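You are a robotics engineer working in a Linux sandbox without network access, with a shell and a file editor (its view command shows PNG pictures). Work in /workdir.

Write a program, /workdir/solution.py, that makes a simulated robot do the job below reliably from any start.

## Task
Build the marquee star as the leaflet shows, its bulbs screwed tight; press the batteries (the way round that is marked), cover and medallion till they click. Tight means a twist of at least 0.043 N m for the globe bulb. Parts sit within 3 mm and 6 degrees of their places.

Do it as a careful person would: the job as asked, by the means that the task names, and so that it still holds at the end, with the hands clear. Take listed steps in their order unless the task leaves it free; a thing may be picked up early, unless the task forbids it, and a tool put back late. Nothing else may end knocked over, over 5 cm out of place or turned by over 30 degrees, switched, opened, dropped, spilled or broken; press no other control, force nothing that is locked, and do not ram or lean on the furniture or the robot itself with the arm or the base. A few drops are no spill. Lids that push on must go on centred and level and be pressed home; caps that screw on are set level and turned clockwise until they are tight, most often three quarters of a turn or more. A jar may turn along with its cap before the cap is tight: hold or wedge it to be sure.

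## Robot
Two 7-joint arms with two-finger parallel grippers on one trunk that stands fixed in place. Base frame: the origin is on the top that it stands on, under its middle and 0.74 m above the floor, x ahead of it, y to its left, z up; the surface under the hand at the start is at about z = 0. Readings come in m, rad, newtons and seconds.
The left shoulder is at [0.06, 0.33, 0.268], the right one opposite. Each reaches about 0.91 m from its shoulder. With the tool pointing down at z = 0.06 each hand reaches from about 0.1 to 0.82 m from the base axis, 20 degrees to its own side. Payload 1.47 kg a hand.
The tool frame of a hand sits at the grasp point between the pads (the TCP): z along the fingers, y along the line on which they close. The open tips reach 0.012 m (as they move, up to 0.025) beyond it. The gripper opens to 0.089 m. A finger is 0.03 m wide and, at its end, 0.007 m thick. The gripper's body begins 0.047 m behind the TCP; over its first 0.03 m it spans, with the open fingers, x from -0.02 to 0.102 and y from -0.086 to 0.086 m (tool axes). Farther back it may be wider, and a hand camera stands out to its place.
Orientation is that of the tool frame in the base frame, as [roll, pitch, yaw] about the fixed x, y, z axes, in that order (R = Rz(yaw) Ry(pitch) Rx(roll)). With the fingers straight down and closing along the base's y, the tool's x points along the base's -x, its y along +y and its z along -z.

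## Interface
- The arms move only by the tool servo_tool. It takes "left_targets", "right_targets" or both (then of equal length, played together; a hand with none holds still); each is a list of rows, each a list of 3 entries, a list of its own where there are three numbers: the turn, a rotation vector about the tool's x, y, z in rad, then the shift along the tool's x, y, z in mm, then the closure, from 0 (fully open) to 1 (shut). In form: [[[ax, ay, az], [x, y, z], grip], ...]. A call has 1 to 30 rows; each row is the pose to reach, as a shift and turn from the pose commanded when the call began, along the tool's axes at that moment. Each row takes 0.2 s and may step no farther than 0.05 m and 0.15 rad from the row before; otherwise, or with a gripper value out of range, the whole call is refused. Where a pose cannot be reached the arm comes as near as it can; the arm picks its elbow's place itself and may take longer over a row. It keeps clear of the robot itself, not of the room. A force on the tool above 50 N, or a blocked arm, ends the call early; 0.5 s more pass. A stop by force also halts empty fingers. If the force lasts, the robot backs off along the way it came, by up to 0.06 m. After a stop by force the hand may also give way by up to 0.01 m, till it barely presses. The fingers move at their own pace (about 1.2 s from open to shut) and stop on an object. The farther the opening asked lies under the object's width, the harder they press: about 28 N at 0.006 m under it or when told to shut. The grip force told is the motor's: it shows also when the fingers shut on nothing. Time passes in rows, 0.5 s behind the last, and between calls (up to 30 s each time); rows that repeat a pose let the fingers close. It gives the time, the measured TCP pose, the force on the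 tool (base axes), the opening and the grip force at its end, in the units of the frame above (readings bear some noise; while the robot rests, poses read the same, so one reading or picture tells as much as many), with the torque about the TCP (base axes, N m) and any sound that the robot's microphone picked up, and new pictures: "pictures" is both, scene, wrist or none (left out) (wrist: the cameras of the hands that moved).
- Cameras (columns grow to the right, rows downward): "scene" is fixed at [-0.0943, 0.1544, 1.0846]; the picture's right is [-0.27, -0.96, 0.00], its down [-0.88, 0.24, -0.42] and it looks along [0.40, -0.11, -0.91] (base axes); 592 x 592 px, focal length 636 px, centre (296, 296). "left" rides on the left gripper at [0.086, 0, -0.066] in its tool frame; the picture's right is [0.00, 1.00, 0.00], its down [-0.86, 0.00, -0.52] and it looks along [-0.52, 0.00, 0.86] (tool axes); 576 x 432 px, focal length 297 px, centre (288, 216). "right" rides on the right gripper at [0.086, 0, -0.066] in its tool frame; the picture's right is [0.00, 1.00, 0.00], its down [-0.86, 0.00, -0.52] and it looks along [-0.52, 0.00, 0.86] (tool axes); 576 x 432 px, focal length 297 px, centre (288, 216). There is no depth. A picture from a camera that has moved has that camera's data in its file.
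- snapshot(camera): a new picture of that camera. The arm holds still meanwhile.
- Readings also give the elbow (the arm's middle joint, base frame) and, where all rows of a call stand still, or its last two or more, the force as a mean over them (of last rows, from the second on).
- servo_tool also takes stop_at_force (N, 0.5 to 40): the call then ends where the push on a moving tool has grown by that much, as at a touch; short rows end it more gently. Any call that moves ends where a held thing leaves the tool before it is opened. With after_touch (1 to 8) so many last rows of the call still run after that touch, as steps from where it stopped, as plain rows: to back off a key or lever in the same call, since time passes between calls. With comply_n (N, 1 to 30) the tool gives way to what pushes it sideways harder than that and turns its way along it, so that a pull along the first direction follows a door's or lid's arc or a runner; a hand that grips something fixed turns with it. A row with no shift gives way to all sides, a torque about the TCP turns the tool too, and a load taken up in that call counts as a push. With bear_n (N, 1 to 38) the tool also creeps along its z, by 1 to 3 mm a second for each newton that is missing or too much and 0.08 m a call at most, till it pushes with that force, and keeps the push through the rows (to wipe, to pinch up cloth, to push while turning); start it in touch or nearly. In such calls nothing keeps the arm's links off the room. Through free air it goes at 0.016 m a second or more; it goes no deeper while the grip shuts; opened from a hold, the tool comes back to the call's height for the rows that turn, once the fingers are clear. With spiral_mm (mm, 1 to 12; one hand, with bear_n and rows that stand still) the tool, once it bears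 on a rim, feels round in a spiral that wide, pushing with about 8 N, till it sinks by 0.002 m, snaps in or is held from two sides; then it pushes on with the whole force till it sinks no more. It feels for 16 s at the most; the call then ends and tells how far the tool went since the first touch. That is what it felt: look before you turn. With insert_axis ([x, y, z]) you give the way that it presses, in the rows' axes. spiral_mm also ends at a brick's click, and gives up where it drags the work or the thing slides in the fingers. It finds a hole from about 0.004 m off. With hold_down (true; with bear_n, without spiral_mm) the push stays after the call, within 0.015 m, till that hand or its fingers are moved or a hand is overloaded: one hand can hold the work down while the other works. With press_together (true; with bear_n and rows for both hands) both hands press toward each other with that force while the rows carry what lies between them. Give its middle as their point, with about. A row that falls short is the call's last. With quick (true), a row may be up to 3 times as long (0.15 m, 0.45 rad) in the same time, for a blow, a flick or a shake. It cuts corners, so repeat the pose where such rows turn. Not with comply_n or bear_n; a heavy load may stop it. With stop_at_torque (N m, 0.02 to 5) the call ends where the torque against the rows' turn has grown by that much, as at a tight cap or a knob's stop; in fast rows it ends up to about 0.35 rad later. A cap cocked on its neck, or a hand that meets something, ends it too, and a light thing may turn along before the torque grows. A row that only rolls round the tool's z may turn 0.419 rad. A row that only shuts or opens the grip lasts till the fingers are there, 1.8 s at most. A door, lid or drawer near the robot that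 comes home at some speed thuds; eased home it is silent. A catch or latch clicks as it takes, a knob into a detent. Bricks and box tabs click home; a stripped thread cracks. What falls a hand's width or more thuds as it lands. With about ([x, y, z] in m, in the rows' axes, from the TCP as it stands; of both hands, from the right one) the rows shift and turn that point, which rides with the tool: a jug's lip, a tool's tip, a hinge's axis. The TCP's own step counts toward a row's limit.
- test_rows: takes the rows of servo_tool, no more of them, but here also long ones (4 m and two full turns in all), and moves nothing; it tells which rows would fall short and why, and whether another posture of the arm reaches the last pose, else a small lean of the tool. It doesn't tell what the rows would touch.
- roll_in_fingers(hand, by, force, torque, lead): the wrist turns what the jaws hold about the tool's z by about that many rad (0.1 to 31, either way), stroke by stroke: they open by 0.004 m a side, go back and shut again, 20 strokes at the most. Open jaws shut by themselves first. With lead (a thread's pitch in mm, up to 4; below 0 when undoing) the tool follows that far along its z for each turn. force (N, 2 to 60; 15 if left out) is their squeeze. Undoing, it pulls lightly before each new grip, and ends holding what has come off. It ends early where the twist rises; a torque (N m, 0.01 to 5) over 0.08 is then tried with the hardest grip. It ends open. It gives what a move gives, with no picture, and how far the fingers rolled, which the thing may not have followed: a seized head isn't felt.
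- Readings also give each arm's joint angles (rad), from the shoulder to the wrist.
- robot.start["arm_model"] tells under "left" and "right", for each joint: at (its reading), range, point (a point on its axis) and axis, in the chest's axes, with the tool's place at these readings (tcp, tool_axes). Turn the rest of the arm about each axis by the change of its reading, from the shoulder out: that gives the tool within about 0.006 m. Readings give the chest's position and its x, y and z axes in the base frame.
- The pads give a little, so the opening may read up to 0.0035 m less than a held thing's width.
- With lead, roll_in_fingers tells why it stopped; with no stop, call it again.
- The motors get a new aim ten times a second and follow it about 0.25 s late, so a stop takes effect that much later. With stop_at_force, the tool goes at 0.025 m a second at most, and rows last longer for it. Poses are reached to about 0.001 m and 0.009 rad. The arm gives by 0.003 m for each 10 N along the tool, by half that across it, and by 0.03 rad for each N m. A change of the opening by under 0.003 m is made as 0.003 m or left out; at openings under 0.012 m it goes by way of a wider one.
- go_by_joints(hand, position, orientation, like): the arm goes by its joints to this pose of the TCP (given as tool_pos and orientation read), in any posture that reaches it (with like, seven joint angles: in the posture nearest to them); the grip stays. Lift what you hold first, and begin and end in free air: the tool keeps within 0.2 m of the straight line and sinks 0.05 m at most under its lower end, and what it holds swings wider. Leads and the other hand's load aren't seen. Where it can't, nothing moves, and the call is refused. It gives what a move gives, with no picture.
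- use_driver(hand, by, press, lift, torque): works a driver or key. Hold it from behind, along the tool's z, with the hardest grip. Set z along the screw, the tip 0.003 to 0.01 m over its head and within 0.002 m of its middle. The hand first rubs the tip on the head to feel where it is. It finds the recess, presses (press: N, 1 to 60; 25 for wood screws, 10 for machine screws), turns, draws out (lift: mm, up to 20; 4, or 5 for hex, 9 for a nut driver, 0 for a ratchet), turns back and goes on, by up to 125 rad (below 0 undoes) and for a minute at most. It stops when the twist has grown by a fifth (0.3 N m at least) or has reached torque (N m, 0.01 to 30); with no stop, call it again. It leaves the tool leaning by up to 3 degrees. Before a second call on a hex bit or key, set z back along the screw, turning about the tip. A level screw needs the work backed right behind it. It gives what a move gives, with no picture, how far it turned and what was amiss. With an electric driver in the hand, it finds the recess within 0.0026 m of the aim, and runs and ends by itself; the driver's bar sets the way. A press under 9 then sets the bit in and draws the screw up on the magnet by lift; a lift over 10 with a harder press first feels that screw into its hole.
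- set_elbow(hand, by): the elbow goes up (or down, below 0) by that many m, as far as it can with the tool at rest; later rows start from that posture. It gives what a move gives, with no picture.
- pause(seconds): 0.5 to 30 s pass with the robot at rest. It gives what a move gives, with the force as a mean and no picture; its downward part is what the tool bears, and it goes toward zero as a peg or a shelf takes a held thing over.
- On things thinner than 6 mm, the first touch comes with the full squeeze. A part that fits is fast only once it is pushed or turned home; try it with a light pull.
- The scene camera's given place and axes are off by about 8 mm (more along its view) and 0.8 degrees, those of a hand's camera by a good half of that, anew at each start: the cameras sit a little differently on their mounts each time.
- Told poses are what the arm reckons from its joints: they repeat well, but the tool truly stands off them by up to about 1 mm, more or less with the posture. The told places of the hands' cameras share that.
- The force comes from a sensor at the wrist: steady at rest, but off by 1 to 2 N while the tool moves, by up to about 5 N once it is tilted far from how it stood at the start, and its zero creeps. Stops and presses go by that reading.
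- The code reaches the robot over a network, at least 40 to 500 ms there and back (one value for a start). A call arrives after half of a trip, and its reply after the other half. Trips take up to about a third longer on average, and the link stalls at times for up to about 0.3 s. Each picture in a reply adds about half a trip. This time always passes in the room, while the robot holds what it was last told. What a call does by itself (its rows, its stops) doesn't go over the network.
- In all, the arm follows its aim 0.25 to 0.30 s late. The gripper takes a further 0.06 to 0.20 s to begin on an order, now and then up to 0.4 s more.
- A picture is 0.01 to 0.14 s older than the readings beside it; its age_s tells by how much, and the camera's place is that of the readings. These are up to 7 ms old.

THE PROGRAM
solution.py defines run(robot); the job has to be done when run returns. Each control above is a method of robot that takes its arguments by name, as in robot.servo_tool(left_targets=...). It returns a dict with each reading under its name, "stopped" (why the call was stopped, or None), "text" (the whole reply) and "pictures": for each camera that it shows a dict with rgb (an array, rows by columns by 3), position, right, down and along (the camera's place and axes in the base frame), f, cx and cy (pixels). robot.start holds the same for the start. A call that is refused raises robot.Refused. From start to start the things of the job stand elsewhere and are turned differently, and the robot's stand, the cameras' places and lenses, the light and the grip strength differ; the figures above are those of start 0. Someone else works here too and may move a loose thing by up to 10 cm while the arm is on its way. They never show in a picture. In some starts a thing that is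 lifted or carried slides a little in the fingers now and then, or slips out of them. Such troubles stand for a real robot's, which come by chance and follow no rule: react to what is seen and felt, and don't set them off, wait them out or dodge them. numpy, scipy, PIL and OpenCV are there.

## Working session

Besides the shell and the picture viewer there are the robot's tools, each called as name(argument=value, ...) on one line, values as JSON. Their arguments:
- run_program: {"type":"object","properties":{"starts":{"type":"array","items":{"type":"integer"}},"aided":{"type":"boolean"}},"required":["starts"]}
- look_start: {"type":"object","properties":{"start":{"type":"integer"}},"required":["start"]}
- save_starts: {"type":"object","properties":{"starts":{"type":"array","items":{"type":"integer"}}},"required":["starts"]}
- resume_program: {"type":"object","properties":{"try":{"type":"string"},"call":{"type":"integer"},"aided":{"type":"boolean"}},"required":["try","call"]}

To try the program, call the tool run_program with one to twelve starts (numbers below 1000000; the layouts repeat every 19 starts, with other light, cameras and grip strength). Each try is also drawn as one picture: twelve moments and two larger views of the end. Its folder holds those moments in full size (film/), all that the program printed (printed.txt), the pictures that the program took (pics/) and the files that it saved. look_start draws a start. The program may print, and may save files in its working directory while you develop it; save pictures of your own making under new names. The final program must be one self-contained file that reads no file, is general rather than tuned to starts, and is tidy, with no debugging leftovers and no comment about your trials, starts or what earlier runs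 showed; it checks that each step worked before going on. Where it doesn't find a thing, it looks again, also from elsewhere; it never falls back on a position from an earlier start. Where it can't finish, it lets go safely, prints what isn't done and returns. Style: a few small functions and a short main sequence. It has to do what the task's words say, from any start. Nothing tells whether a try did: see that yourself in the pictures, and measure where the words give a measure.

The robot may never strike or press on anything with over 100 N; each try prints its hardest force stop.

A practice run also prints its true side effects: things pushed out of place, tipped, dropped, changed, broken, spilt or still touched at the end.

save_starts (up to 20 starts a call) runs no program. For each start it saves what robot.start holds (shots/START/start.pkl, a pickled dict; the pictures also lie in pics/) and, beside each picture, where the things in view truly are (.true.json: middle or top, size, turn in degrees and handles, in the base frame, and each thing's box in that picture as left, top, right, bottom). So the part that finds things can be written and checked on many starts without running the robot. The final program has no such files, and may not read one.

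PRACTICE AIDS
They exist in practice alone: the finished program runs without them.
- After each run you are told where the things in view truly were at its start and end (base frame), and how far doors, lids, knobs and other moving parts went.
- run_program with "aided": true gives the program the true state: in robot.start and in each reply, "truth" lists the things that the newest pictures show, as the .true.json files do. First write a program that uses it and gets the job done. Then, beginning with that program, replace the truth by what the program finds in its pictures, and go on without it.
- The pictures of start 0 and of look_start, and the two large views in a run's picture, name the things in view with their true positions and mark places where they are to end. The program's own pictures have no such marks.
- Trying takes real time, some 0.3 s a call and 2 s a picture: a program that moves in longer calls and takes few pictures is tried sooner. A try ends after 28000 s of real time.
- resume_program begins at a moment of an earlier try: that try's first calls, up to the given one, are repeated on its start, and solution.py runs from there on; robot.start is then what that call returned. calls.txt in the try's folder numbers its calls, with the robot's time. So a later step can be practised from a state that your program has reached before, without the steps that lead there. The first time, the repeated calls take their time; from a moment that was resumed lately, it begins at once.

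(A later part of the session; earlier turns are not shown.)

```bash
cd /workdir && wc -l src/*.py && cat src/a_geometry.py src/b_arm.py src/c_parts.py
```

```text
  137 src/a_geometry.py
  213 src/b_arm.py
  208 src/c_parts.py
  225 src/d_vision.py
  183 src/e_plan.py
  253 src/f_world.py
  223 src/g_handling.py
  192 src/h_job.py
 1634 total
"""Builds the marquee star: batteries, cover, face, five bulbs, medallion.

Lengths are in metres and angles in radians. A pose is a 4 x 4 matrix; most functions take stacks of them.
"""
from contextlib import suppress
from dataclasses import dataclass, field, replace
from itertools import islice

import cv2
import numpy as np
from numpy.linalg import inv, norm
from scipy import ndimage
from scipy.spatial import ConvexHull, KDTree
from scipy.spatial.distance import cdist
from scipy.spatial.transform import Rotation


class Setback(Exception):
    """A step did not work out; it may be tried again."""


# ---------------------------------------------------------------- geometry

def vectors(x=0.0, y=0.0, z=0.0):
    return np.stack(np.broadcast_arrays(x, y, z), -1).astype(float)


def frame(position=(0, 0, 0), rotvec=(0, 0, 0)):
    position, rotvec = np.broadcast_arrays(np.asarray(position, float), np.asarray(rotvec, float))
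    pose = np.zeros(position.shape[:-1] + (4, 4))
    pose[..., :3, :3] = Rotation.from_rotvec(np.array(rotvec).reshape(-1, 3)).as_matrix().reshape(pose[..., :3, :3].shape)
    pose[..., :3, 3] = position
    pose[..., 3, 3] = 1
    return pose


def shift(x=0.0, y=0.0, z=0.0):
    return frame(vectors(x, y, z))


def turn(x=0.0, y=0.0, z=0.0):
    return frame(rotvec=vectors(x, y, z))


def spot(pose):
    return pose[..., :3, 3]


def rotvec(pose):
    return Rotation.from_matrix(pose[..., :3, :3]).as_rotvec()


def heading(pose):
    return np.arctan2(pose[..., 1, 0], pose[..., 0, 0])


def slant(pose):
    """How far the pose's z is from pointing straight down."""
    return np.arccos(np.clip(-pose[..., 2, 2], -1, 1))


def apply(pose, points):
    return points @ np.swapaxes(pose[..., :3, :3], -1, -2) + pose[..., None, :3, 3]


def combine(*stacks):
    """Every product of one pose from each stack."""
    poses = np.eye(4)[None]
    for stack in stacks:
        poses = (poses[:, None] @ np.reshape(stack, (-1, 4, 4))).reshape(-1, 4, 4)
    return poses


def between(start, goal, count):
    """Poses at even steps on the straight way to the goal."""
    step, parts = inv(start) @ goal, np.arange(1, count + 1)[:, None] / count
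    return start @ frame(parts * spot(step), parts * rotvec(step))


def apart(pose, others, lever=0.03):
    """The distance between poses, with a turn counted at the end of a lever."""
    step = inv(pose) @ others
    return np.hypot(norm(spot(step), axis=-1), lever * norm(rotvec(step), axis=-1))


def unit(vector):
    return vector / np.maximum(norm(vector, axis=-1, keepdims=True), 1e-12)


def aimed(pose, direction):
    """The pose, turned the shortest way until its z has that direction."""
    local = direction @ pose[:3, :3]
    return pose @ frame(rotvec=unit(np.cross((0, 0, 1), local)) * np.arccos(np.clip(local[2], -1, 1)))


def level(pose, height):
    return shift(*spot(pose)[:2], height) @ turn(z=heading(pose))


def around(count):
    return np.arange(count) * 2 * np.pi / count


def ring(radius, z, count=24):
    return vectors(radius * np.cos(around(count)), radius * np.sin(around(count)), z)


def star(outer, inner, z):
    return ring(np.array([outer, inner] * 5), z, 10)


def rectangle(half_x, half_y, z):
    return vectors(half_x * np.array([1, -1, -1, 1]), half_y * np.array([1, 1, -1, -1]), z)


def grid(x, y, z):
    return vectors(*np.meshgrid(x, y, z)).reshape(-1, 3)


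def sheet(half_x, half_y, z, step=0.006):
    return grid(*(np.linspace(-half, half, int(2 * half / step) + 2) for half in (half_x, half_y)), z)


def sides(corners, step):
    """Points along a closed polygon, and its direction at each."""
    points, directions = [], []
    for start, end in zip(corners, np.roll(corners, -1, 0)):
        count = max(1, round(norm(end - start) / step))
        points.append(start + np.outer((np.arange(count) + 0.5) / count, end - start))
        directions.append(np.tile(unit(end - start), (count, 1)))
    return np.vstack(points), np.vstack(directions)


def spheres(points, radius=0.0):
    return np.c_[points, np.broadcast_to(radius, len(points))]


# ---------------------------------------------------------------- the robot

FULL_OPENING = 0.0887
DOWN = turn(y=np.pi)
CAMERA = frame((0.086, 0, -0.066), (0, -0.541, 0))
PARKED = np.array([0.45, 0.0, 0, 0.8, 0, 1.2, 0])
IN_FRONT = np.array([0.3, -0.2, 0, 2.0, 0, 1.35, 0])
LINK_RADII = np.array([.06, .06, .06, .06, .065, .065, .065, .07, .065, .06, .06, .06, .055, .05, .06, .06])
UPPER_ARM = 6     # so many of these belong to the shoulder and the upper arm
POST = np.vstack([spheres(np.vstack([ring(0.035, 0.02, 12), ring(0.02, 0.065, 8)]) - (0.01, 0, 0), 0.025),
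                  spheres(sheet(0.097, 0.02, 0.098, 0.01) - (0.028, 0, 0), 0.009),
                  spheres(np.linspace((-0.015, 0, 0.12), (-0.17, 0, 0.85), 26), 0.035)])


def fingertip(opening):
    """How far the fingertips reach beyond the TCP; the fingers swing on a parallelogram."""
    return np.sqrt(0.055 ** 2 - (opening / 2 - 0.0089) ** 2) - 0.0297


def hand_boxes(opening):
    """The hand as boxes (lowest corner, highest corner) on its +y side; it is symmetric."""
    tip, pad = fingertip(opening), opening / 2
    return np.array([[(-.016, pad, tip - .02), (.016, pad + .008, tip)],
                     [(-.016, pad, tip - .036), (.016, pad + .014, tip - .02)],
                     [(-.018, pad, tip - .049), (.018, pad + .025, tip - .036)],
                     [(-.02, pad, tip - .1), (.02, pad + .04, tip - .049)],
                     [(-.03, -.055, -.077), (.04, .055, -.047)],
                     [(-.045, -.06, -.15), (.045, .06, -.077)],
                     [(0, -.025, -.105), (.105, .025, -.047)]])


def corners(boxes):
    both = np.concatenate([boxes, boxes * (1, -1, 1)])
    return np.array([grid(*box.T) for box in both])


class Chain:
    """Kinematics of one arm."""

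    def __init__(self, model, chest):
        self.zero = np.array(model["at"])
        self.limits = np.array(model["range"])
        self.points = apply(chest, np.array(model["point"]))
        self.axes = unit(np.array(model["axis"])) @ chest[:3, :3].T
        self.crosses = np.cross(np.eye(3), self.axes[:, None])
        self.tool = chest @ frame(model["tcp"], Rotation.from_matrix(np.array(model["tool_axes"]).T).as_rotvec())
        self.shoulder, self.roll_sense = self.points[0], np.sign(self.axes[6] @ self.tool[:3, 2])

    def forward(self, joints):
        """Tool poses, and a point on and the axis of each joint."""
        angles, poses = (joints - self.zero)[..., None, None], np.tile(np.eye(4), (len(joints), 7, 1, 1))
        bends = np.sin(angles) * self.crosses + (1 - np.cos(angles)) * (self.crosses @ self.crosses)
        poses[..., :3, :3] += bends
        poses[..., :3, 3:] = -bends @ self.points[..., None]
        for index in range(1, 7):
            poses[:, index] = poses[:, index - 1] @ poses[:, index]
        points, axes = ((poses[..., :3, :3] @ rays[..., None])[..., 0] for rays in (self.points, self.axes))
        return poses[:, 6] @ self.tool, points + spot(poses), axes

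    def solve(self, poses, seeds):
        """Joint angles near the seeds, and whether they reach the poses."""
        joints, low, high = seeds.copy(), self.limits[:, 0] + 0.06, self.limits[:, 1] - 0.06
        low[3], high[3] = 0.55, 3.07
        for damping in np.geomspace(3e-3, 1e-5, 22):
            tool, points, axes = self.forward(joints)
            error = np.c_[spot(poses) - spot(tool), 0.3 * (poses[:, :3, 2] - tool[:, :3, 2])]
            if abs(error).max(initial=0) < 1e-5:
                break
            jacobian = np.concatenate([np.cross(axes, spot(tool)[:, None] - points),
                                       0.3 * np.cross(axes, tool[:, None, :3, 2])], -1)
            square = jacobian.transpose(0, 2, 1) @ jacobian + damping * np.eye(6)
            step = (jacobian @ np.linalg.solve(square, error[..., None]))[..., 0]
            joints = np.clip(joints + step / np.maximum(1, abs(step).max(1, keepdims=True) / 0.5), low, high)
        roll = heading(inv(tool) @ poses) * self.roll_sense
        joints[:, 6] = (joints[:, 6] + roll + np.pi) % (2 * np.pi) - np.pi
        return joints, (norm(error, axis=1) < 1e-3) & (abs(joints[:, 6]) < high[6])

    def seeds(self, poses, swivel, flip):
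        """First guesses, with the elbow swung aside and the wrist flipped by those angles."""
        wrist = spot(poses @ shift(z=-0.25)) - self.shoulder
        joints = np.tile([swivel, -0.3, -swivel, 2.1, flip, 0.9 * np.cos(flip), 0], (len(poses), 1))
        joints[:, 0] += self.axes[0, 2] * np.arctan2(wrist[:, 1], wrist[:, 0])
        return joints

    def strain(self, joints):
        """A cost for postures that are near a joint's end, stretched out or low at the elbow."""
        room = np.minimum(joints - self.limits[:, 0], self.limits[:, 1] - joints)
        room[:, 3] = np.minimum(room[:, 3], joints[:, 3] - 0.55)
        drop = 0.3 - (self.forward(joints)[1][:, 3, 2] - self.shoulder[2])
        return (np.maximum(0, 1 - room / 0.4) ** 2).sum(1) + 0.1 * joints[:, 2] ** 2 + 0.06 * joints[:, 4] ** 2 + drop

    def links(self, joints):
        """Centres of the spheres (LINK_RADII) that hold the shoulder's bulge, the links and the elbow's sides."""
        tool, points, axes = self.forward(joints)
        knots = np.stack([points[:, 0], points[:, 3], points[:, 5], points[:, 6], spot(tool @ shift(z=-0.19))], 1)
        place = np.array([0, .25, .5, .75, 1, 1.2, 1.4, 1.6, 1.8, 2, 3, 4])
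        line = np.maximum(0, 1 - abs(place[:, None] - np.arange(5))) @ knots
        bulge = line[:, :2] + 0.055 * self.axes[0, 2] * axes[:, 1:2]
        return np.concatenate([bulge, line, points[:, 3:4] + np.array([[-0.075], [0.075]]) * axes[:, 3:4]], 1)


class Arm:
    """One arm: its commands and its latest readings."""

    def __init__(self, robot, name):
        self.robot, self.name = robot, name
        chest = frame(robot.start["chest position"],
                      Rotation.from_matrix(np.array(robot.start["chest axes"]).T).as_rotvec())
        self.chain = Chain(robot.start["arm_model"][name], chest)
        column = np.linspace(self.chain.shoulder * (1, 1, 0), self.chain.shoulder, 9)
        self.pedestal = np.vstack([spheres(column, 0.055), spheres(ring(0.06, 0, 16) + column[0], 0.012)])
        self.mount, self.doubt = np.eye(4), 0.008
        self.load, self.gripped, self.hold = None, None, None
        self.barred, self.clicked = [], False
        self.read(robot.start)
        self.aim, self.opening = self.pose, self.width

    def read(self, reply):
        self.reply = reply
        self.pose = frame(reply[self.name + "_tool_pos"],
                          Rotation.from_euler("xyz", reply[self.name + "_orientation"]).as_rotvec())
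        self.joints = np.array(reply[self.name + "_joint angles"])
        self.width = reply[self.name + "_gripper_width"]
        self.force, self.twist = np.array(reply[self.name + "_wrist_force"]), reply[self.name + "_wrist_torque"][2]
        self.clicked |= "snap" in str(reply.get("heard"))

    def body(self, joints):
        hand = apply(self.chain.forward(joints[None])[0][0], vectors(z=(-0.13, -0.08, -0.03)))
        return np.vstack([self.pedestal, spheres(self.chain.links(joints[None])[0], LINK_RADII), spheres(hand, 0.1)])

    def rows(self, poses):
        closure = float(np.clip(1 - self.opening / FULL_OPENING, 0, 1))
        return {self.name + "_targets": [[list(rotvec(step)), list(spot(step) * 1000), closure]
                                         for step in inv(self.aim) @ poses]}

    def can_follow(self, poses):
        return "fall short" not in self.robot.test_rows(**self.rows(poses))["text"]

    def is_at(self, poses):
        return apart(self.aim, poses, 0.06) < 0.012

    def shuns(self, poses):
        """Whether the poses are like one that the arm could not get to."""
        return np.any([apart(barred, poses, 0.1) < 0.03 for barred in self.barred], 0)

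    def play(self, poses, **options):
        """Plays one row for each pose; returns why the rows were stopped, if they were."""
        self.read(self.robot.servo_tool(**self.rows(poses), **options))
        way = np.vstack([between(start, goal, 10) for start, goal in zip([self.aim, *poses], poses)])
        if "bear_n" in options:
            way = way @ shift(z=spot(inv(way[-1]) @ self.pose)[2])
        self.aim = way[apart(self.pose, way, 0.1).argmin()] if self.reply["stopped"] else way[-1]
        if apart(self.aim, self.pose, 0.15) > 0.005:
            self.aim = self.pose
        return self.reply["stopped"]

    def move(self, goal, pace=0.025, **options):
        step = inv(self.aim) @ goal
        count = max(norm(spot(step)) / pace, norm(rotvec(step)) / 0.12)
        return self.play(between(self.aim, goal, int(np.clip(np.ceil(count), 1, 30))), **options)

    def reach(self, goal, **options):
        for _ in range(2):
            if self.move(goal, **options):
                break
            if apart(goal, self.pose) < 0.004:
                return
            self.aim = self.pose
        raise Setback(f"the {self.name} hand did not get there: {self.reply['stopped']}")

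    def rise(self, height):
        """Goes straight up out of a touch, after which the commanded pose is known only roughly."""
        stopped = self.move(shift(z=height) @ self.aim)
        self.aim = self.pose
        if stopped:
            raise Setback(f"the {self.name} hand is caught: {stopped}")

    def set_opening(self, opening):
        if opening != self.opening:
            self.opening = opening
            self.play(self.aim[None])

    def swing(self, joints):
        """Goes to the posture by the joints; returns whether the robot found a way."""
        goal = self.chain.forward(joints[None])[0][0]
        try:
            self.read(self.robot.go_by_joints(hand=self.name, position=list(spot(goal)), like=list(joints),
                                              orientation=list(Rotation.from_matrix(goal[:3, :3]).as_euler("xyz"))))
        except self.robot.Refused:
            return False
        self.aim = self.pose if self.reply["stopped"] else goal
        if self.reply["stopped"]:
            raise Setback(f"the {self.name} arm was stopped: {self.reply['stopped']}")
        return True

    def trace(self, joints):
        """Takes the tool in rows along the way to the posture; returns whether that could be done."""
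        way = self.chain.forward(np.linspace(self.joints, joints, 91)[1:])[0]
        if not self.can_follow(way[2::3]):
            return False
        if any(self.play(rows, stop_at_force=8) for rows in np.split(way, 3)):
            raise Setback(f"the {self.name} arm was stopped: {self.reply['stopped']}")
        return True

    def holds(self):
        """Whether the thing that was picked up is still between the fingers."""
        return self.load is not None and self.width > 0.004

    def check_load(self):
        if not self.holds():
            raise Setback(f"the {self.load.kind.name} has left the fingers")


# ---------------------------------------------------------------- the parts

@dataclass(eq=False)
class Kind:
    name: str
    solid: np.ndarray        # spheres that fill it
    probes: list             # (colour, whether it should show, points) groups that tell it; the first is its middle
    step: float              # how finely to search for it
    turns: np.ndarray        # the headings to try in a search
    edges: object = None     # gives (points, directions, colour that is stronger inside) groups for an eye point
    twins: np.ndarray = field(default_factory=lambda: np.eye(4)[None])  # turns that leave its outline as it is
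    marks: tuple = ()        # probes that tell the twins apart
    badge: tuple = ()        # a colour and its points, by which the mounted part marks the shell
    height: float = 0.0      # of its origin over what it rests on
    width: float = 0.0       # where it is gripped
    tips: float = 0.0        # how high the fingertips end there, in its own frame
    leeway: tuple = ()       # by how much a grip may be shifted along the tool's x and z and turned about them


RED, BLUE, YELLOW = np.array([(1, 0, 0), (0, 0, 1), (0, 0.65, -1)])
FIFTHS = turn(z=around(5))
SOCKETS = ring(0.072, 0, 5)
HOLES = np.array([(-.0665, .03, 0), (0, .03, 0), (.0665, .03, 0), (-.0333, -.03, 0), (.0333, -.03, 0)])
STANDS = frame(HOLES + (0, 0, 0.046), (0, np.pi, 0))
GLOBE = 0.02


def copies(points, places):
    return (points + places[:, None]).reshape(-1, 3)


def circle(radius, z, places=np.zeros((1, 3)), count=24):
    """Edge points of level circles; a negative radius makes holes."""
    return copies(ring(abs(radius), z, count), places), np.tile(np.cross((0, 0, radius), ring(1, 0, count)), (len(places), 1))


def silhouette(points, eye, step=0.003):
    """The outline of the convex hull of the points as it is seen from the eye."""
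    sight = unit(points.mean(0) - eye)
    across = unit(np.cross(sight, (0.3, 0.5, 0.1)))
    rays = (points - eye) / ((points - eye) @ sight)[:, None]
    return sides(points[ConvexHull(rays @ np.c_[across, np.cross(across, sight)]).vertices], step)


def shell_edges(eye):
    return [(*sides(star(0.1345, 0.0677, 0.042), 0.006), RED)]


def face_edges(eye):
    return [(*sides(star(0.125, 0.063, 0.0025), 0.006), BLUE), (*circle(-0.011, 0.0025, SOCKETS, 12), BLUE)]


def holder_edges(eye):
    return [(*sides(rectangle(0.095, 0.055, 0.019), 0.008), RED), (*circle(-0.0065, 0.019, HOLES, 12), RED)]


def cover_edges(eye):
    foot, along = sides(rectangle(0.029, 0.029, 0), 0.002)
    shown = (abs(foot[:, 1]) > 0.0285) & (eye[1] * np.sign(foot[:, 1]) > 0.06)
    return [(*sides(rectangle(0.0286, 0.0286, 0.016), 0.002), None), (foot[shown], along[shown], None)]


def medallion_edges(eye):
    points, along = circle(1, 0, count=40)
    facing = points @ unit(eye)
    return [(points[shown] * radius + (0, 0, z), along[shown], inside) for radius, z, shown, inside
            in ((0.0207, 0, facing > 0.2, None), (0.0207, 0.0192, facing < 2, None), (0.0107, 0.0235, facing < 0.15, RED))]


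def battery_edges(eye):
    bands = [apply(turn(y=np.pi / 2), ring(0.007, x)) for x in (-0.025, 0.0238, 0.0095)]
    groups = [(*silhouette(np.vstack(bands[:2]), eye), None)]
    for band in bands:
        outward = band * (0, 1, 1)
        shown = (unit(outward) * unit(eye - band)).sum(1) > 0.25
        groups.append((band[shown], np.cross((1, 0, 0), outward[shown]), None))
    return groups


def globe_edges(eye):
    sight, sine = unit(eye), GLOBE / norm(eye)
    across = unit(np.cross(sight, (0.3, 0.5, 0.1)))
    limb = GLOBE * ring(np.sqrt(1 - sine ** 2), sine, 96) @ np.array([across, np.cross(sight, across), sight])
    limb = limb[limb[:, 2] < 0.016]
    return [(limb, np.cross(sight, limb), None)]


def bulb_edges(eye):
    stem, along = silhouette(np.vstack([ring(0.0054, 0.024), ring(0.0054, 0.0368), ring(0.003, 0.04)]), eye, 0.001)
    shown = beside_globe(stem, eye) & (stem[:, 2] > 0.0255)
    return [*globe_edges(eye), (stem[shown], along[shown], YELLOW)]


def beside_globe(points, eye):
    """Whether points, given from the globe's middle, are not behind it."""
    return (norm(np.cross(unit(points - eye), eye), axis=-1) > GLOBE + 0.001) | (points @ eye > 0)


def leaflet_plane(across, up):
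    points = grid(0, across, up)
    return points + vectors(x=0.55 * points[:, 2])


LEAFLET = Kind(
    "leaflet",
    spheres(np.vstack([leaflet_plane(np.linspace(-.205, .205, 29), np.linspace(.005, .26, 20)),
                       grid(np.linspace(0.01, 0.19, 13), (-0.205, 0.205), 0),
                       grid(0.19, (-0.205, 0.205), np.linspace(0, 0.05, 5))]), 0.008),
    [("table", False, ring(0.02, 0.02, 4)),
     ("white", True, leaflet_plane(np.linspace(-0.2, 0.2, 9), 0.007)),
     ("white", True, leaflet_plane((-0.203, 0.203), np.linspace(0.02, 0.25, 5))),
     ("table", False, leaflet_plane(np.linspace(-0.18, 0.18, 4), (0.05, 0.15, 0.24))),
     ("table", True, grid(-0.012, np.linspace(-0.2, 0.2, 9), 0)),
     ("table", True, leaflet_plane((-0.225, 0.225), (0.0, 0.015)))],
    0.02, around(36))
SHELL = Kind(
    "shell",
    spheres(np.vstack([*(sides(star(0.133, 0.0665, z), 0.005)[0] for z in (0.041, 0.027, 0.013)),
                       star(0.1335, 0.066, 0.041), copies(ring(0.0085, 0.035, 10), SOCKETS),
                       copies(ring(0.0135, 0.027, 14), SOCKETS),
                       grid(np.linspace(-0.025, 0.025, 11), (-0.0277, 0.0277), 0.0203)]), 0.001),
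    [("table", False, ring(0.05, 0.03, 10)),
     ("gold", True, sides(star(0.1305, 0.066, 0.042), 0.03)[0]),
     ("table", False, ring(0.12, 0.042, 5)),
     ("table", True, sides(star(0.155, 0.08, 0.042), 0.03)[0])],
    0.012, around(50)[:10], shell_edges, FIFTHS,
    marks=(("red", True, grid((-0.015, 0.015), (-0.0145, -0.012, -0.0095), 0.007)),))
FACE = Kind(
    "face",
    spheres(np.vstack([*(sides(star(0.125 * part, 0.063 * part, 0.002), 0.007)[0] for part in np.linspace(0.3, 1, 8)),
                       star(0.125, 0.063, 0.002), ring(0.013, 0.019, 12)])),
    [("white", True, ring(0.035, 0.003, 8)),
     ("white", True, sides(star(0.112, 0.056, 0.003), 0.04)[0]),
     ("white", False, sides(star(0.14, 0.071, 0.003), 0.04)[0]),
     ("white", False, copies(ring(0.005, 0.002, 3), SOCKETS))],
    0.01, around(50)[:10], face_edges, FIFTHS, width=0.026, tips=0.005, leeway=(0.005, 0.003, 0, 0.26))
HOLDER = Kind(
    "holder", spheres(sheet(0.095, 0.055, 0.019)),
    [("wood", True, ring(0.018, 0.019, 6)),
     ("wood", True, sides(rectangle(0.089, 0.049, 0.019), 0.03)[0]),
     ("wood", False, sides(rectangle(0.106, 0.066, 0.012), 0.03)[0])],
    0.008, around(48)[:24], holder_edges, turn(z=around(2)),
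    marks=(("wood", False, copies(ring(0.003, 0.019, 3), HOLES)),))
REST = Kind(
    "battery rest", spheres(sheet(0.035, 0.04, 0.004)),
    [("table", False, ring(0.02, 0.004, 6)),
     ("wood", True, grid((-.028, -.014, 0, .014, .028), (-.036, -.005, .005, .036), .004)),
     ("table", True, sides(rectangle(0.042, 0.047, 0.002), 0.02)[0])],
    0.007, around(24)[:12])
BATTERY = Kind(
    "battery", spheres(vectors(x=np.linspace(-0.018, 0.018, 7)), 0.007),
    [("blue", True, ring(0.003, 0.003, 4)),
     ("blue", True, grid(np.linspace(-0.021, 0.005, 5), (-0.0045, 0, 0.0045), 0.002)),
     ("red", True, grid((0.012, 0.021), (-0.0045, 0.0045), 0.002)),
     ("blue", False, sides(rectangle(0.031, 0.011, 0), 0.01)[0])],
    0.003, around(36), battery_edges, badge=("red", grid((0.012, 0.021), (-0.0045, 0.0045), -0.002)),
    height=0.007, width=0.0138, tips=-0.0045, leeway=(0.003, 0.002, 0.22, 0))
COVER = Kind(
    "cover", spheres(np.vstack([sheet(0.029, 0.029, 0.016), sides(rectangle(0.029, 0.029, 0), 0.006)[0]])),
    [("dark", True, ring(0.015, 0.016, 6)),
     ("dark", True, sides(rectangle(0.025, 0.025, 0.016), 0.01)[0]),
     ("dark", True, rectangle(0.026, 0.026, 0.016)),
     ("dark", False, sides(rectangle(0.037, 0.037, 0.01), 0.012)[0])],
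    0.005, around(32)[:8], cover_edges, width=0.0577, tips=0.005, leeway=(0.012, 0.003, 0, 0))
MEDALLION = Kind(
    "medallion", spheres(np.vstack([*(ring(0.021, z) for z in (0, 0.01, 0.02)), ring(0.011, 0.024, 12)])),
    [("blue", True, ring(0.017, 0.02, 12)),
     ("warm", True, ring(0.0075, 0.0235, 8)),
     ("blue", False, ring(0.031, 0.012, 12))],
    0.004, around(1), medallion_edges, width=0.0413, tips=0.009, leeway=(0.006, 0.004, 0, 0.26))
BULB = Kind(
    "bulb", spheres(vectors(z=(0, 0.021, 0.028, 0.035)), (GLOBE, 0.008, 0.006, 0.006)),
    [("cream", True, ring(0.008, 0, 6)),
     ("cream", True, ring(0.016, 0, 12)),
     ("cream", False, ring(0.027, 0, 16))],
    0.005, around(1), bulb_edges, height=GLOBE, width=0.0393, tips=-0.01, leeway=(0.007, 0.004, 0.3, 0.4))
GLOBE_ALONE = replace(BULB, edges=globe_edges)

# Where the parts lie in the shell before they are pressed or screwed home, in the order of the leaflet.
SEATS = {BATTERY: shift(x=(-0.015, 0.015), z=0.018) @ turn(z=-np.pi / 2),
         COVER: shift(z=(0.0102,)) @ turn(z=np.pi / 2),
         FACE: shift(z=(0.028,)),
         BULB: frame(SOCKETS + (0, 0, 0.0655), (0, np.pi, 0)),
         MEDALLION: shift(z=(0.041,))}


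class Thing:
    """A thing in the room, with the parts that have been mounted on it."""

    def __init__(self, kind, pose):
        self.kind, self.pose = kind, pose
        self.shape, self.marks, self.parts = kind.solid, list(kind.marks), []

    def solid(self):
        return spheres(apply(self.pose, self.shape[:, :3]), self.shape[:, 3])

    def has_left(self, pose):
        return abs(self.solid() - Thing(self.kind, pose).solid()).max() > 0.005

    def mount(self, kind, seat):
        self.parts.append((kind, seat))
        self.shape = np.vstack([self.shape, Thing(kind, seat).solid()])
        self.marks = [(kind.badge[0], True, apply(seat, kind.badge[1])) for seat in self.seats(kind) if kind.badge]

    def seats(self, kind):
        return [seat for mounted, seat in self.parts if mounted is kind]
```

```bash
cd /workdir && cat src/e_plan.py src/f_world.py
```

```text
# ---------------------------------------------------------------- keeping clear

def roomy(distances, obstacles):
    """Gaps to obstacles (centre, radius, margin); what lies within a margin counts only in part."""
    gaps = distances - obstacles[:, 3:4]
    return np.maximum(gaps - obstacles[:, 4:], 0.28 * gaps).min(initial=0.03)


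def hand_clearance(poses, opening, obstacles, bounds):
    """The gap between the hand at each pose and the obstacles and bounds (planes)."""
    boxes = hand_boxes(opening)
    gaps = (bounds[:, 3] - apply(poses, corners(boxes).reshape(-1, 3)) @ bounds[:, :3].T).min((1, 2), initial=0.03)
    middles, halves = boxes.mean(1), (boxes[:, 1] - boxes[:, 0]) / 2
    for index, back in enumerate(inv(poses)):
        local = apply(back, obstacles[:, :3])
        local[:, 1] = abs(local[:, 1])
        near = (abs(local - (0.03, 0, -0.06)).max(1) - obstacles[:, 3] < 0.14)
        outside = norm(np.maximum(abs(local[near, None] - middles) - halves, 0), axis=2)
        gaps[index] = min(gaps[index], roomy(outside, obstacles[near]))
    return gaps


def sphere_clearance(centres, radii, obstacles, bounds):
    """The gap between each set of spheres and the obstacles and bounds."""
    gaps = (bounds[:, 3] - centres @ bounds[:, :3].T - np.outer(radii, norm(bounds[:, :3], axis=1))).min((1, 2))
    tall = obstacles[obstacles[:, 2] + obstacles[:, 3] > (centres[..., 2] - radii).min(initial=1) - 0.05]
    return np.minimum(gaps, [roomy(cdist(tall[:, :3], group) - radii, tall) for group in centres])


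def link_clearance(arm, joints, obstacles, bounds):
    return sphere_clearance(arm.chain.links(joints)[:, UPPER_ARM:], LINK_RADII[UPPER_ARM:], obstacles, bounds)


def crowding(gaps, least, ample):
    return np.where(gaps < least, np.inf, 2 * np.maximum(0, (ample - gaps) / (ample - least)) ** 2)


def posture_costs(arm, joints, obstacles, bounds):
    return arm.chain.strain(joints) + crowding(link_clearance(arm, joints, obstacles, bounds), 0.005, 0.025)


def postures(world, arm, poses):
    """The cost of the arm's best posture for each tool pose (infinite if there is none), and its joints."""
    chain, obstacles = arm.chain, world.obstacles(arm, parked=True)
    costs, best = np.full(len(poses), np.inf), np.zeros((len(poses), 7))
    for swivel, flip in ((0, 0), (0.7, 0), (-0.7, 0), (1.4, 0), (-1.4, 0), (0.7, 2.5), (-0.7, -2.5)):
        todo = np.flatnonzero((costs > 0.4 + 0.3 * abs(flip)) & (norm(spot(poses @ shift(z=-0.247)) - chain.shoulder, axis=1) < 0.73))
        joints, reached = chain.solve(poses[todo], chain.seeds(poses[todo], swivel, flip))
        todo, joints = todo[reached], joints[reached]
        cost = posture_costs(arm, joints, obstacles, world.bounds)
        better = cost < costs[todo]
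        costs[todo[better]], best[todo[better]] = cost[better], joints[better]
    return costs, best


def rate(world, arm, poses, opening, ignore=(), approach=None):
    """The cost of working at each tool pose, coming straight from the approach poses."""
    obstacles = world.obstacles(arm, ignore, parked=True)
    costs = np.where((slant(poses) > 1.2) | arm.shuns(poses), np.inf, 0.7 * slant(poses) + 0.6 * slant(poses) ** 2)
    free = np.flatnonzero(np.isfinite(costs))
    costs[free] += crowding(hand_clearance(poses[free], opening, obstacles, world.bounds), 0.001, 0.008)
    free = np.flatnonzero(np.isfinite(costs))
    strain, joints = postures(world, arm, poses[free])
    costs[free] += strain
    if approach is not None:
        free, joints = free[np.isfinite(strain)], joints[np.isfinite(strain)]
        above, reached = arm.chain.solve(approach[free], joints)
        reached &= abs(above - joints).max(1, initial=0) < 1.0
        costs[free] += np.where(reached, posture_costs(arm, above, obstacles, world.bounds) / 2, np.inf)
        for poses_on_way in (approach[free], (approach[free] + poses[free]) / 2):
            costs[free] += crowding(hand_clearance(poses_on_way, opening, obstacles, world.bounds), 0.001, 0.008)
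    return costs


def way_clearance(world, arm, joints):
    """The gap to the surroundings at each of a series of postures, with what the hand holds."""
    tools, obstacles = arm.chain.forward(joints)[0], world.obstacles(arm)
    bounds = np.vstack([world.bounds, (0, 0, -1, -0.035)])
    gaps = np.minimum(link_clearance(arm, joints, obstacles, world.bounds), hand_clearance(tools, arm.width, obstacles, bounds))
    if arm.load:
        solid = arm.load.kind.solid[::1 + len(arm.load.kind.solid) // 120]
        gaps = np.minimum(gaps, sphere_clearance(apply(tools @ arm.hold, solid[:, :3]), solid[:, 3], obstacles, bounds))
    return gaps


def is_clear(world, arm, route, least):
    """Whether the moves by the joints through these postures keep the least gap."""
    way = np.vstack([np.linspace(a, b, int(abs(b - a).max() / 0.07) + 3) for a, b in zip(route, route[1:])])
    return all(way_clearance(world, arm, part).min() >= least for part in (way[2::6], way))


def plain_routes(arm, ends):
    """Ways through joint space between two postures: the direct one, then ever higher ones."""
    yield ends
    tools = arm.chain.forward(ends)[0]
    for height in (0.04, 0.08, 0.14, 0.22, 0.32):
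        raised, _ = arm.chain.solve(shift(z=np.maximum(0, spot(tools)[:, 2].min() + height - spot(tools)[:, 2])) @ tools, ends)
        raised[:, 6] = ends[:, 6]
        yield [ends[0], *raised, ends[1]]
        yield [ends[0], raised[0], [raised[:, 0].mean(), *IN_FRONT[1:6], ends[:, 6].mean()], raised[1], ends[1]]


def detours(world, arm, ends, least):
    """Clear ways through random postures that lie between each end and the open space in front."""
    random, stops = np.random.default_rng(0), ([ends[0]], [ends[1]])
    for side in (0, 1) * 80:
        stop = ends[side] + (IN_FRONT - ends[side]) * random.uniform(-0.2, 1.2, 7).clip(0, 1) + random.normal(0, 0.15, 7)
        stop = stop.clip(*(arm.chain.limits + (0.1, -0.1)).T)
        if is_clear(world, arm, [ends[side], stop], least):
            stops[side].append(stop)
            for other in stops[1 - side][:1] + stops[1 - side][1:][-3:]:
                if is_clear(world, arm, [stop, other], least):
                    yield np.array([ends[0], *[stop, other][::1 - 2 * side], ends[1]])


def clear_routes(world, arm, goal):
    """Ways to the goal posture: first those with ample room, then narrow ones."""
    ends = np.array([arm.joints, goal])
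    for least in np.minimum((0.018, 0.005), max(0, way_clearance(world, arm, ends).min() - 0.002)):
        yield from (np.array(route) for route in plain_routes(arm, ends) if is_clear(world, arm, np.array(route), least))
        yield from detours(world, arm, ends, least)


def legs(arm, start, end):
    """Splits a joint move until the tool stays near the straight line in each piece."""
    path = spot(arm.chain.forward(np.linspace(start, end, 9))[0])
    line = np.linspace(path[0], path[-1], 9)
    if norm(path - line, axis=1).max() < 0.12 and path[:, 2].min() > line[:, 2].min() - 0.03:
        return [end] if abs(end - start).max() > 0.004 else []
    return legs(arm, start, (start + end) / 2) + legs(arm, (start + end) / 2, end)


def go_to_posture(world, arm, goal):
    """Follows a clear route, or ever higher ones where the robot refuses; returns whether the arm got there."""
    for refusals in range(6):
        found = list(islice(clear_routes(world, arm, goal), 2 * refusals + 1))
        if not found:
            return False
        way = [joints for start, end in zip(found[-1], found[-1][1:]) for joints in legs(arm, start, end)]
        if all(arm.swing(joints) or refusals > 2 and arm.trace(joints) for joints in way):
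            return True
    return False


def park(world, arm):
    goal = np.append(PARKED[:6], np.clip(arm.joints[6], -2.5, 2.5))
    if abs(arm.joints - goal)[:6].max() > 0.1 and not go_to_posture(world, arm, goal):
        raise Setback(f"can't get the {arm.name} arm out of the way")


def travel(world, arm, pose, working):
    """Takes the tool to the pose, in a posture that gets straight on to the working pose; returns whether it could."""
    costs, joints = postures(world, arm, working[None])
    joints, reached = arm.chain.solve(pose[None], joints)
    if np.isfinite(costs[0]) and reached[0] and not arm.shuns(working):
        park(world, world.other(arm))
        if go_to_posture(world, arm, joints[0]) and arm.can_follow(between(arm.aim, working, 6)):
            return True
        arm.barred.append(working)
    return False


def travel_to_best(world, arm, poses, costs, height=0.0):
    """Takes the tool that high over the cheapest pose that it can get to; returns that pose's number."""
    for index in np.argsort(costs)[:np.isfinite(costs).sum()][:20]:
        if travel(world, arm, shift(z=height) @ poses[index], poses[index]):
            return index
    raise Setback(f"the {arm.name} arm can't get there")


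def viewpoint(camera, yaw, lean):
    """The tool pose that puts its camera there, looking down and leaning toward the yaw."""
    return frame(camera) @ turn(z=yaw) @ turn(y=-lean) @ DOWN @ inv(CAMERA)


def vantage(world, arm, target, height, yaw):
    """Takes the hand to where it looks at the target from that high, as near to the yaw and upright as it can."""
    yaws, tilts = np.array([0, 0.5, -0.5, 1, -1, 2, -2, 3]), np.array([0, 0.3, -0.3, 0.6])
    poses = combine(frame(target), turn(z=yaw + yaws), turn(y=tilts), DOWN, shift(z=-height))
    costs = rate(world, arm, poses, FULL_OPENING + 0.02) + np.repeat(abs(yaws), len(tilts))
    travel_to_best(world, arm, poses, costs)


# ---------------------------------------------------------------- finding things

NEEDED = ((FACE, 1), (HOLDER, 1), (REST, 1), (BATTERY, 2), (COVER, 1), (MEDALLION, 1), (BULB, 5))
SURVEY = ((0.54, 0.15, 1.6, 0.13), (0.47, 0.16, 1.7, 0.6), (0.42, 0.28, 2.3, 0.6), (0.18, 0.15, -1.3, 0.4))
SECOND_LOOK = ((0.3, 0.08, -0.9, 0.0), (0.43, 0.1, 0.0, 0.3), (0.34, 0.26, 1.4, 0.45))


class World:
    """The arms and what is known to lie around them."""

    def __init__(self, robot):
        self.robot, self.arms = robot, [Arm(robot, "left"), Arm(robot, "right")]
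        self.things, self.table, self.covered, self.shell = [], None, None, None
        self.bounds = np.array([[0, 0, -1, -0.29]])

    def other(self, arm):
        return self.arms[1 - self.arms.index(arm)]

    def clicked(self):
        return any(arm.clicked for arm in self.arms)

    def forget_barred(self):
        for arm in self.arms:
            arm.barred.clear()

    def all(self, kind):
        return [thing for thing in self.things if thing.kind is kind]

    def obstacles(self, arm, ignore=(), parked=False):
        """Spheres to keep clear of, each with a margin: the robot won't go close to itself."""
        other = self.other(arm)
        robot = np.vstack([POST, arm.pedestal, other.body(PARKED if parked else other.joints)])
        things = [spheres(thing.solid()) for thing in self.things if thing not in (arm.load, *ignore)]
        return np.vstack([spheres(robot, 0.02), *things])

    def on_table(self, step, centre=(0.4, 0), radius=1.0, margin=0.0):
        points = grid(*(middle + np.arange(-radius, radius, step) for middle in centre[:2]), 0)
        return points[(points[:, :2] @ self.table[:, :2].T + self.table[:, 2]).max(1) < -margin]

    def places(self, kind, centre=(0.4, 0), radius=1.1):
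        """Where a loose thing may have its origin: on the table, on flat things or in a seat."""
        points = self.on_table(kind.step, centre, radius, 0.05 if kind is LEAFLET else -0.02)
        if kind not in (LEAFLET, SHELL, HOLDER, REST, FACE):
            flat = [thing.solid() for thing in self.things if thing.kind in (HOLDER, REST)]
            flat += [Thing(FACE, self.shell.pose @ seat).solid() for seat in self.shell.seats(FACE)]
            for solid in flat:
                gaps, nearest = KDTree(solid[:, :2]).query(points[:, :2], distance_upper_bound=0.007)
                points[np.isfinite(gaps), 2] = solid[nearest[np.isfinite(gaps)], 2]
        points[:, 2] += kind.height
        if kind is BULB:
            points = np.vstack([points, *(spot(holder.pose @ STANDS) for holder in self.all(HOLDER))])
        if kind in SEATS:
            points = np.vstack([points, spot(self.shell.pose @ SEATS[kind])])
        return points[norm(points[:, :2] - centre[:2], axis=1) < radius]

    def stance(self, globe):
        """The direction of the stem if a bulb with its globe there stands in the holder or in a socket."""
        seats = np.vstack([self.shell.pose @ SEATS[BULB], *(holder.pose @ STANDS for holder in self.all(HOLDER))])
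        offsets = spot(seats) - globe
        for offset in offsets[(norm(offsets[:, :2], axis=1) < 0.014) & (abs(offsets[:, 2] + 0.001) < 0.007)]:
            return unit(np.append(offset[:2] * ramp(norm(offset[:2]), 0.0015, 0.003), -0.028))
        return None

    def taken(self, kind, but=None):
        """The origins of the known things of a kind, loose or mounted."""
        return np.array([(9, 9, 9), *(spot(thing.pose) for thing in self.all(kind) if thing is not but),
                         *(spot(self.shell.pose @ seat) for seat in self.shell.seats(kind))])

    def mask(self, view):
        trunks = [arm.body(arm.joints)[:len(arm.pedestal) + UPPER_ARM] for arm in self.arms]
        view.hide_spheres(np.vstack([POST, *trunks]) - (0, 0, 0, 0.002))
        for leaflet in self.all(LEAFLET):
            view.hide(leaflet.solid()[:, :3])
        return view

    def look(self, arm):
        """A new picture. What the hand holds is measured in it and then masked."""
        view = View(self.robot.snapshot(camera=arm.name)["pictures"][arm.name], arm)
        if arm.load:
            measure_hold(arm, view)
            view.hide_spheres(arm.load.solid() + (0, 0, 0, 0.005))
        return self.mask(view)


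def measure_hold(arm, view):
    """Finds how the load sits between the fingers now; it may have slid or swung since it was gripped."""
    arm.check_load()
    kind, pose = arm.load.kind, arm.pose @ arm.gripped
    shape, spread = GLOBE_ALONE if kind is BULB else kind, (0.002, 0.0004, 0.002, 0.006, 0.06, 0.04)
    pose, support = refine([view], shape, pose, spread, arm.pose)
    if support < 0.8:
        spread = np.array([0.003, 0.0005, 0.004, 0.03, 0.08, 0.08]) * ((1, 1, 1, 0, 0, 0) if kind is BULB else 1)
        starts = nudged(arm.pose @ arm.hold, arm.pose, np.random.default_rng(0).normal(size=(40, 6)) * spread)
        fits = [refine([view], shape, start, spread, arm.pose, (12, 8, 5, 3, 2, 2)) for start in starts]
        slid, better = max(fits, key=lambda fit: fit[1] - 20 * apart(pose, fit[0]))
        if better > support + 0.1:
            pose, support, arm.gripped = slid, better, inv(arm.pose) @ slid
    if support < 0.35:
        raise Setback(f"can't make out the {kind.name} in the fingers")
    if kind is BULB:
        near = DIRECTIONS[DIRECTIONS @ pose[:3, 2] > 0.6]
        pose = find_stem([view], pose, near, -0.25 * norm(near - pose[:3, 2], axis=1))
    arm.load.pose, arm.hold = pose, inv(arm.pose) @ pose


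def oriented(views, thing, pose):
    """Of the poses with that outline, the one whose marks show, or else the nearest to the thing's last one."""
    twins = pose @ thing.kind.twins
    scores = np.maximum(likeness(views, thing.marks, twins), 0.55) if thing.marks else 0
    return twins[np.argmax(scores - 0.01 * norm(rotvec(inv(thing.pose) @ twins), axis=1))]


def outline(world, views, thing, pose, doubt):
    """Fits the thing's edges near the pose; returns the pose and the share of the edges that agree."""
    kind = thing.kind
    if kind is BULB:
        pose, support = refine(views, GLOBE_ALONE, pose, (doubt, doubt, 0.001, 0, 0, 0), reaches=(10, 6, 3, 2))
        stem = world.stance(spot(pose))
        if stem is None:
            lying = DIRECTIONS[abs(DIRECTIONS[:, 2]) < 0.72]
            pose = find_stem(views, pose, lying, -0.1 * abs(lying[:, 2] + 0.39) - 0.06 * norm(lying - thing.pose[:3, 2], axis=1))
            stem = pose[:3, 2]
        return pointing(spot(pose), stem), support
    spread = (doubt, doubt, 0.0007, 0.003, 0.003, 0.1 * (kind is not MEDALLION))
    fitted, support = refine(views, kind, pose, spread, reaches=(12, 8, 5, 3, 2, 2))
    if kind is COVER and spot(pose)[2] < 0.003 and open_ends(views, fitted) < -0.015:
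        fitted, support = refine(views, kind, fitted @ turn(z=np.pi / 2), spread)
    return level(fitted, spot(pose)[2]), support


def recognise(world, thing, view):
    """Finds the thing in the view, where it was or up to 0.14 m from there; returns whether it did."""
    pose, support = outline(world, [view], thing, thing.pose, 0.004)
    if support < 0.6:
        found = search([view], thing.kind, world.places(thing.kind, spot(thing.pose), 0.14), 1, world.taken(thing.kind, thing))
        for guess in (guess for guess, score in found if score > 0.5):
            other, better = outline(world, [view], thing, oriented([view], thing, guess), 0.004)
            if better > max(support, 0.7 if norm(spot(other) - spot(thing.pose)) > 0.02 else 0):
                pose, support = other, better
    if support >= 0.55:
        thing.pose = pose
    return support >= 0.55


def locate(world, arm, thing):
    """Looks at the thing from where the hand is, then from higher up and other sides; returns the view."""
    yaw = heading(arm.pose @ DOWN)
    for height, around_by in ((0.16, 0), (0.22, 2.1), (0.22, -2.1), (None, None)):
        view = world.look(arm)
        if recognise(world, thing, view):
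            return view
        if height:
            vantage(world, arm, spot(thing.pose), height, yaw + around_by)
    raise Setback(f"the {thing.kind.name} is not where it was")


def inspect(world, thing):
    """Takes a close, slanting look at the thing with the nearer hand, or else with the other."""
    near, far = sorted(world.arms, key=lambda arm: abs(norm(spot(thing.pose) - arm.chain.shoulder) - 0.5))
    for arm in (near, far):
        with suppress(Setback):
            vantage(world, arm, spot(thing.pose), 0.08, heading(thing.pose))
            return locate(world, arm, thing)
    raise Setback(f"can't get a look at the {thing.kind.name}")


def look_around(world, stations):
    views = []
    for arm, side in zip(world.arms, (1, -1)):
        for x, y, yaw, lean in stations:
            pose = viewpoint((x, side * y, 0.5), side * yaw, lean)
            if travel(world, arm, pose, pose):
                views.append(world.look(arm))
    return views


def find_room(world, views):
    """Finds the table, the leaflet on it and the wall behind the leaflet."""
    x, y = np.arange(-0.3, 1.1, 0.01), np.arange(-1, 1, 0.01)
    cells = grid(x, y, 0)
    green = share(views, "table", cells).reshape(len(y), len(x)) > 0.6
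    labels = ndimage.label(ndimage.binary_opening(green, iterations=2))[0].ravel()
    top = cells[labels == np.bincount(labels)[1:].argmax() + 1]
    world.table, world.covered = ConvexHull(top[:, :2]).equations, cells[~green.ravel()]
    leaflet = search(views, LEAFLET, world.places(LEAFLET))[0][0]
    world.things = [Thing(LEAFLET, leaflet)]
    normals = (leaflet @ turn(z=np.linspace(-0.45, 0.45, 61)))[:, :3, 0]
    depths = top @ normals.T
    back = (depths > depths.max(0) - 0.02).sum(0).argmax()
    world.bounds = np.array([[0, 0, -2, -0.002], [*normals[back], depths[:, back].max() + 0.025]])
    for view in views:
        world.mask(view)


def find_shell(world, views):
    found = search(views, SHELL, world.places(SHELL))
    if not found or found[0][1] < 0.6:
        raise Setback("can't find the shell")
    world.shell = world.shell or Thing(SHELL, found[0][0])
    world.shell.pose = oriented(views, world.shell, found[0][0])
    world.things = [*world.all(LEAFLET), world.shell]


def find_parts(world, views):
    """Finds what is still loose; returns whether all of it was found."""
    world.things, complete = [*world.all(LEAFLET), world.shell], True
    for kind, count in NEEDED:
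        count -= len(world.shell.seats(kind))
        found = search(views, kind, world.places(kind), count, world.taken(kind)) if count else []
        things = [Thing(kind, pose) for pose, score in found[:count] if score > 0.72]
        for thing in things:
            thing.pose = oriented(views, thing, thing.pose)
            if kind.edges:
                thing.pose = outline(world, views, thing, thing.pose, 0.003)[0]
        world.things += things
        complete &= len(things) == count
    return complete


def calibrate(world, arm):
    """Finds how the arm's camera really sits, from views of the shell's rim with the wrist turned."""
    shell, views = world.shell, []
    first = np.arctan2(*(spot(shell.pose) - arm.chain.shoulder)[1::-1])
    for yaw, height in zip(first + np.array([0.7, 2.3, 3.9, 5.5]), (0.17, 0.11, 0.17, 0.11)):
        vantage(world, arm, spot(shell.pose @ shift(z=0.042)), height, yaw)
        views.append(world.look(arm))
    guess = settle(views, SHELL.probes, shell.pose, (0.008, 0.008, 0, 0, 0, 0.05))[0]

    def placed(change):
        return guess @ frame((*change[6:8], 0), (0, 0, change[8]))

    change, support = fit_edges(
        views, SHELL, lambda change: [inv(view.told @ frame(change[:3], change[3:6])) @ placed(change) for view in views],
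        (*[0.005] * 3, *[0.012] * 3, 0.006, 0.006, 0.05), (20, 14, 10, 7, 5, 3, 2, 2))
    if support < 0.7:
        raise Setback("the views of the shell don't agree")
    arm.mount, arm.doubt = frame(change[:3], change[3:6]), 0.001
    shell.pose = oriented(views, shell, placed(change))


def survey(world, stations):
    """Finds everything anew with the hands' cameras; the first time, also calibrates them."""
    views = look_around(world, stations)
    if world.table is None:
        find_room(world, views)
    find_shell(world, views)
    for arm in reversed(world.arms):
        if arm.doubt > 0.001:
            calibrate(world, arm)
    if not find_parts(world, views) and stations == SURVEY:
        find_parts(world, views + look_around(world, SECOND_LOOK))
```

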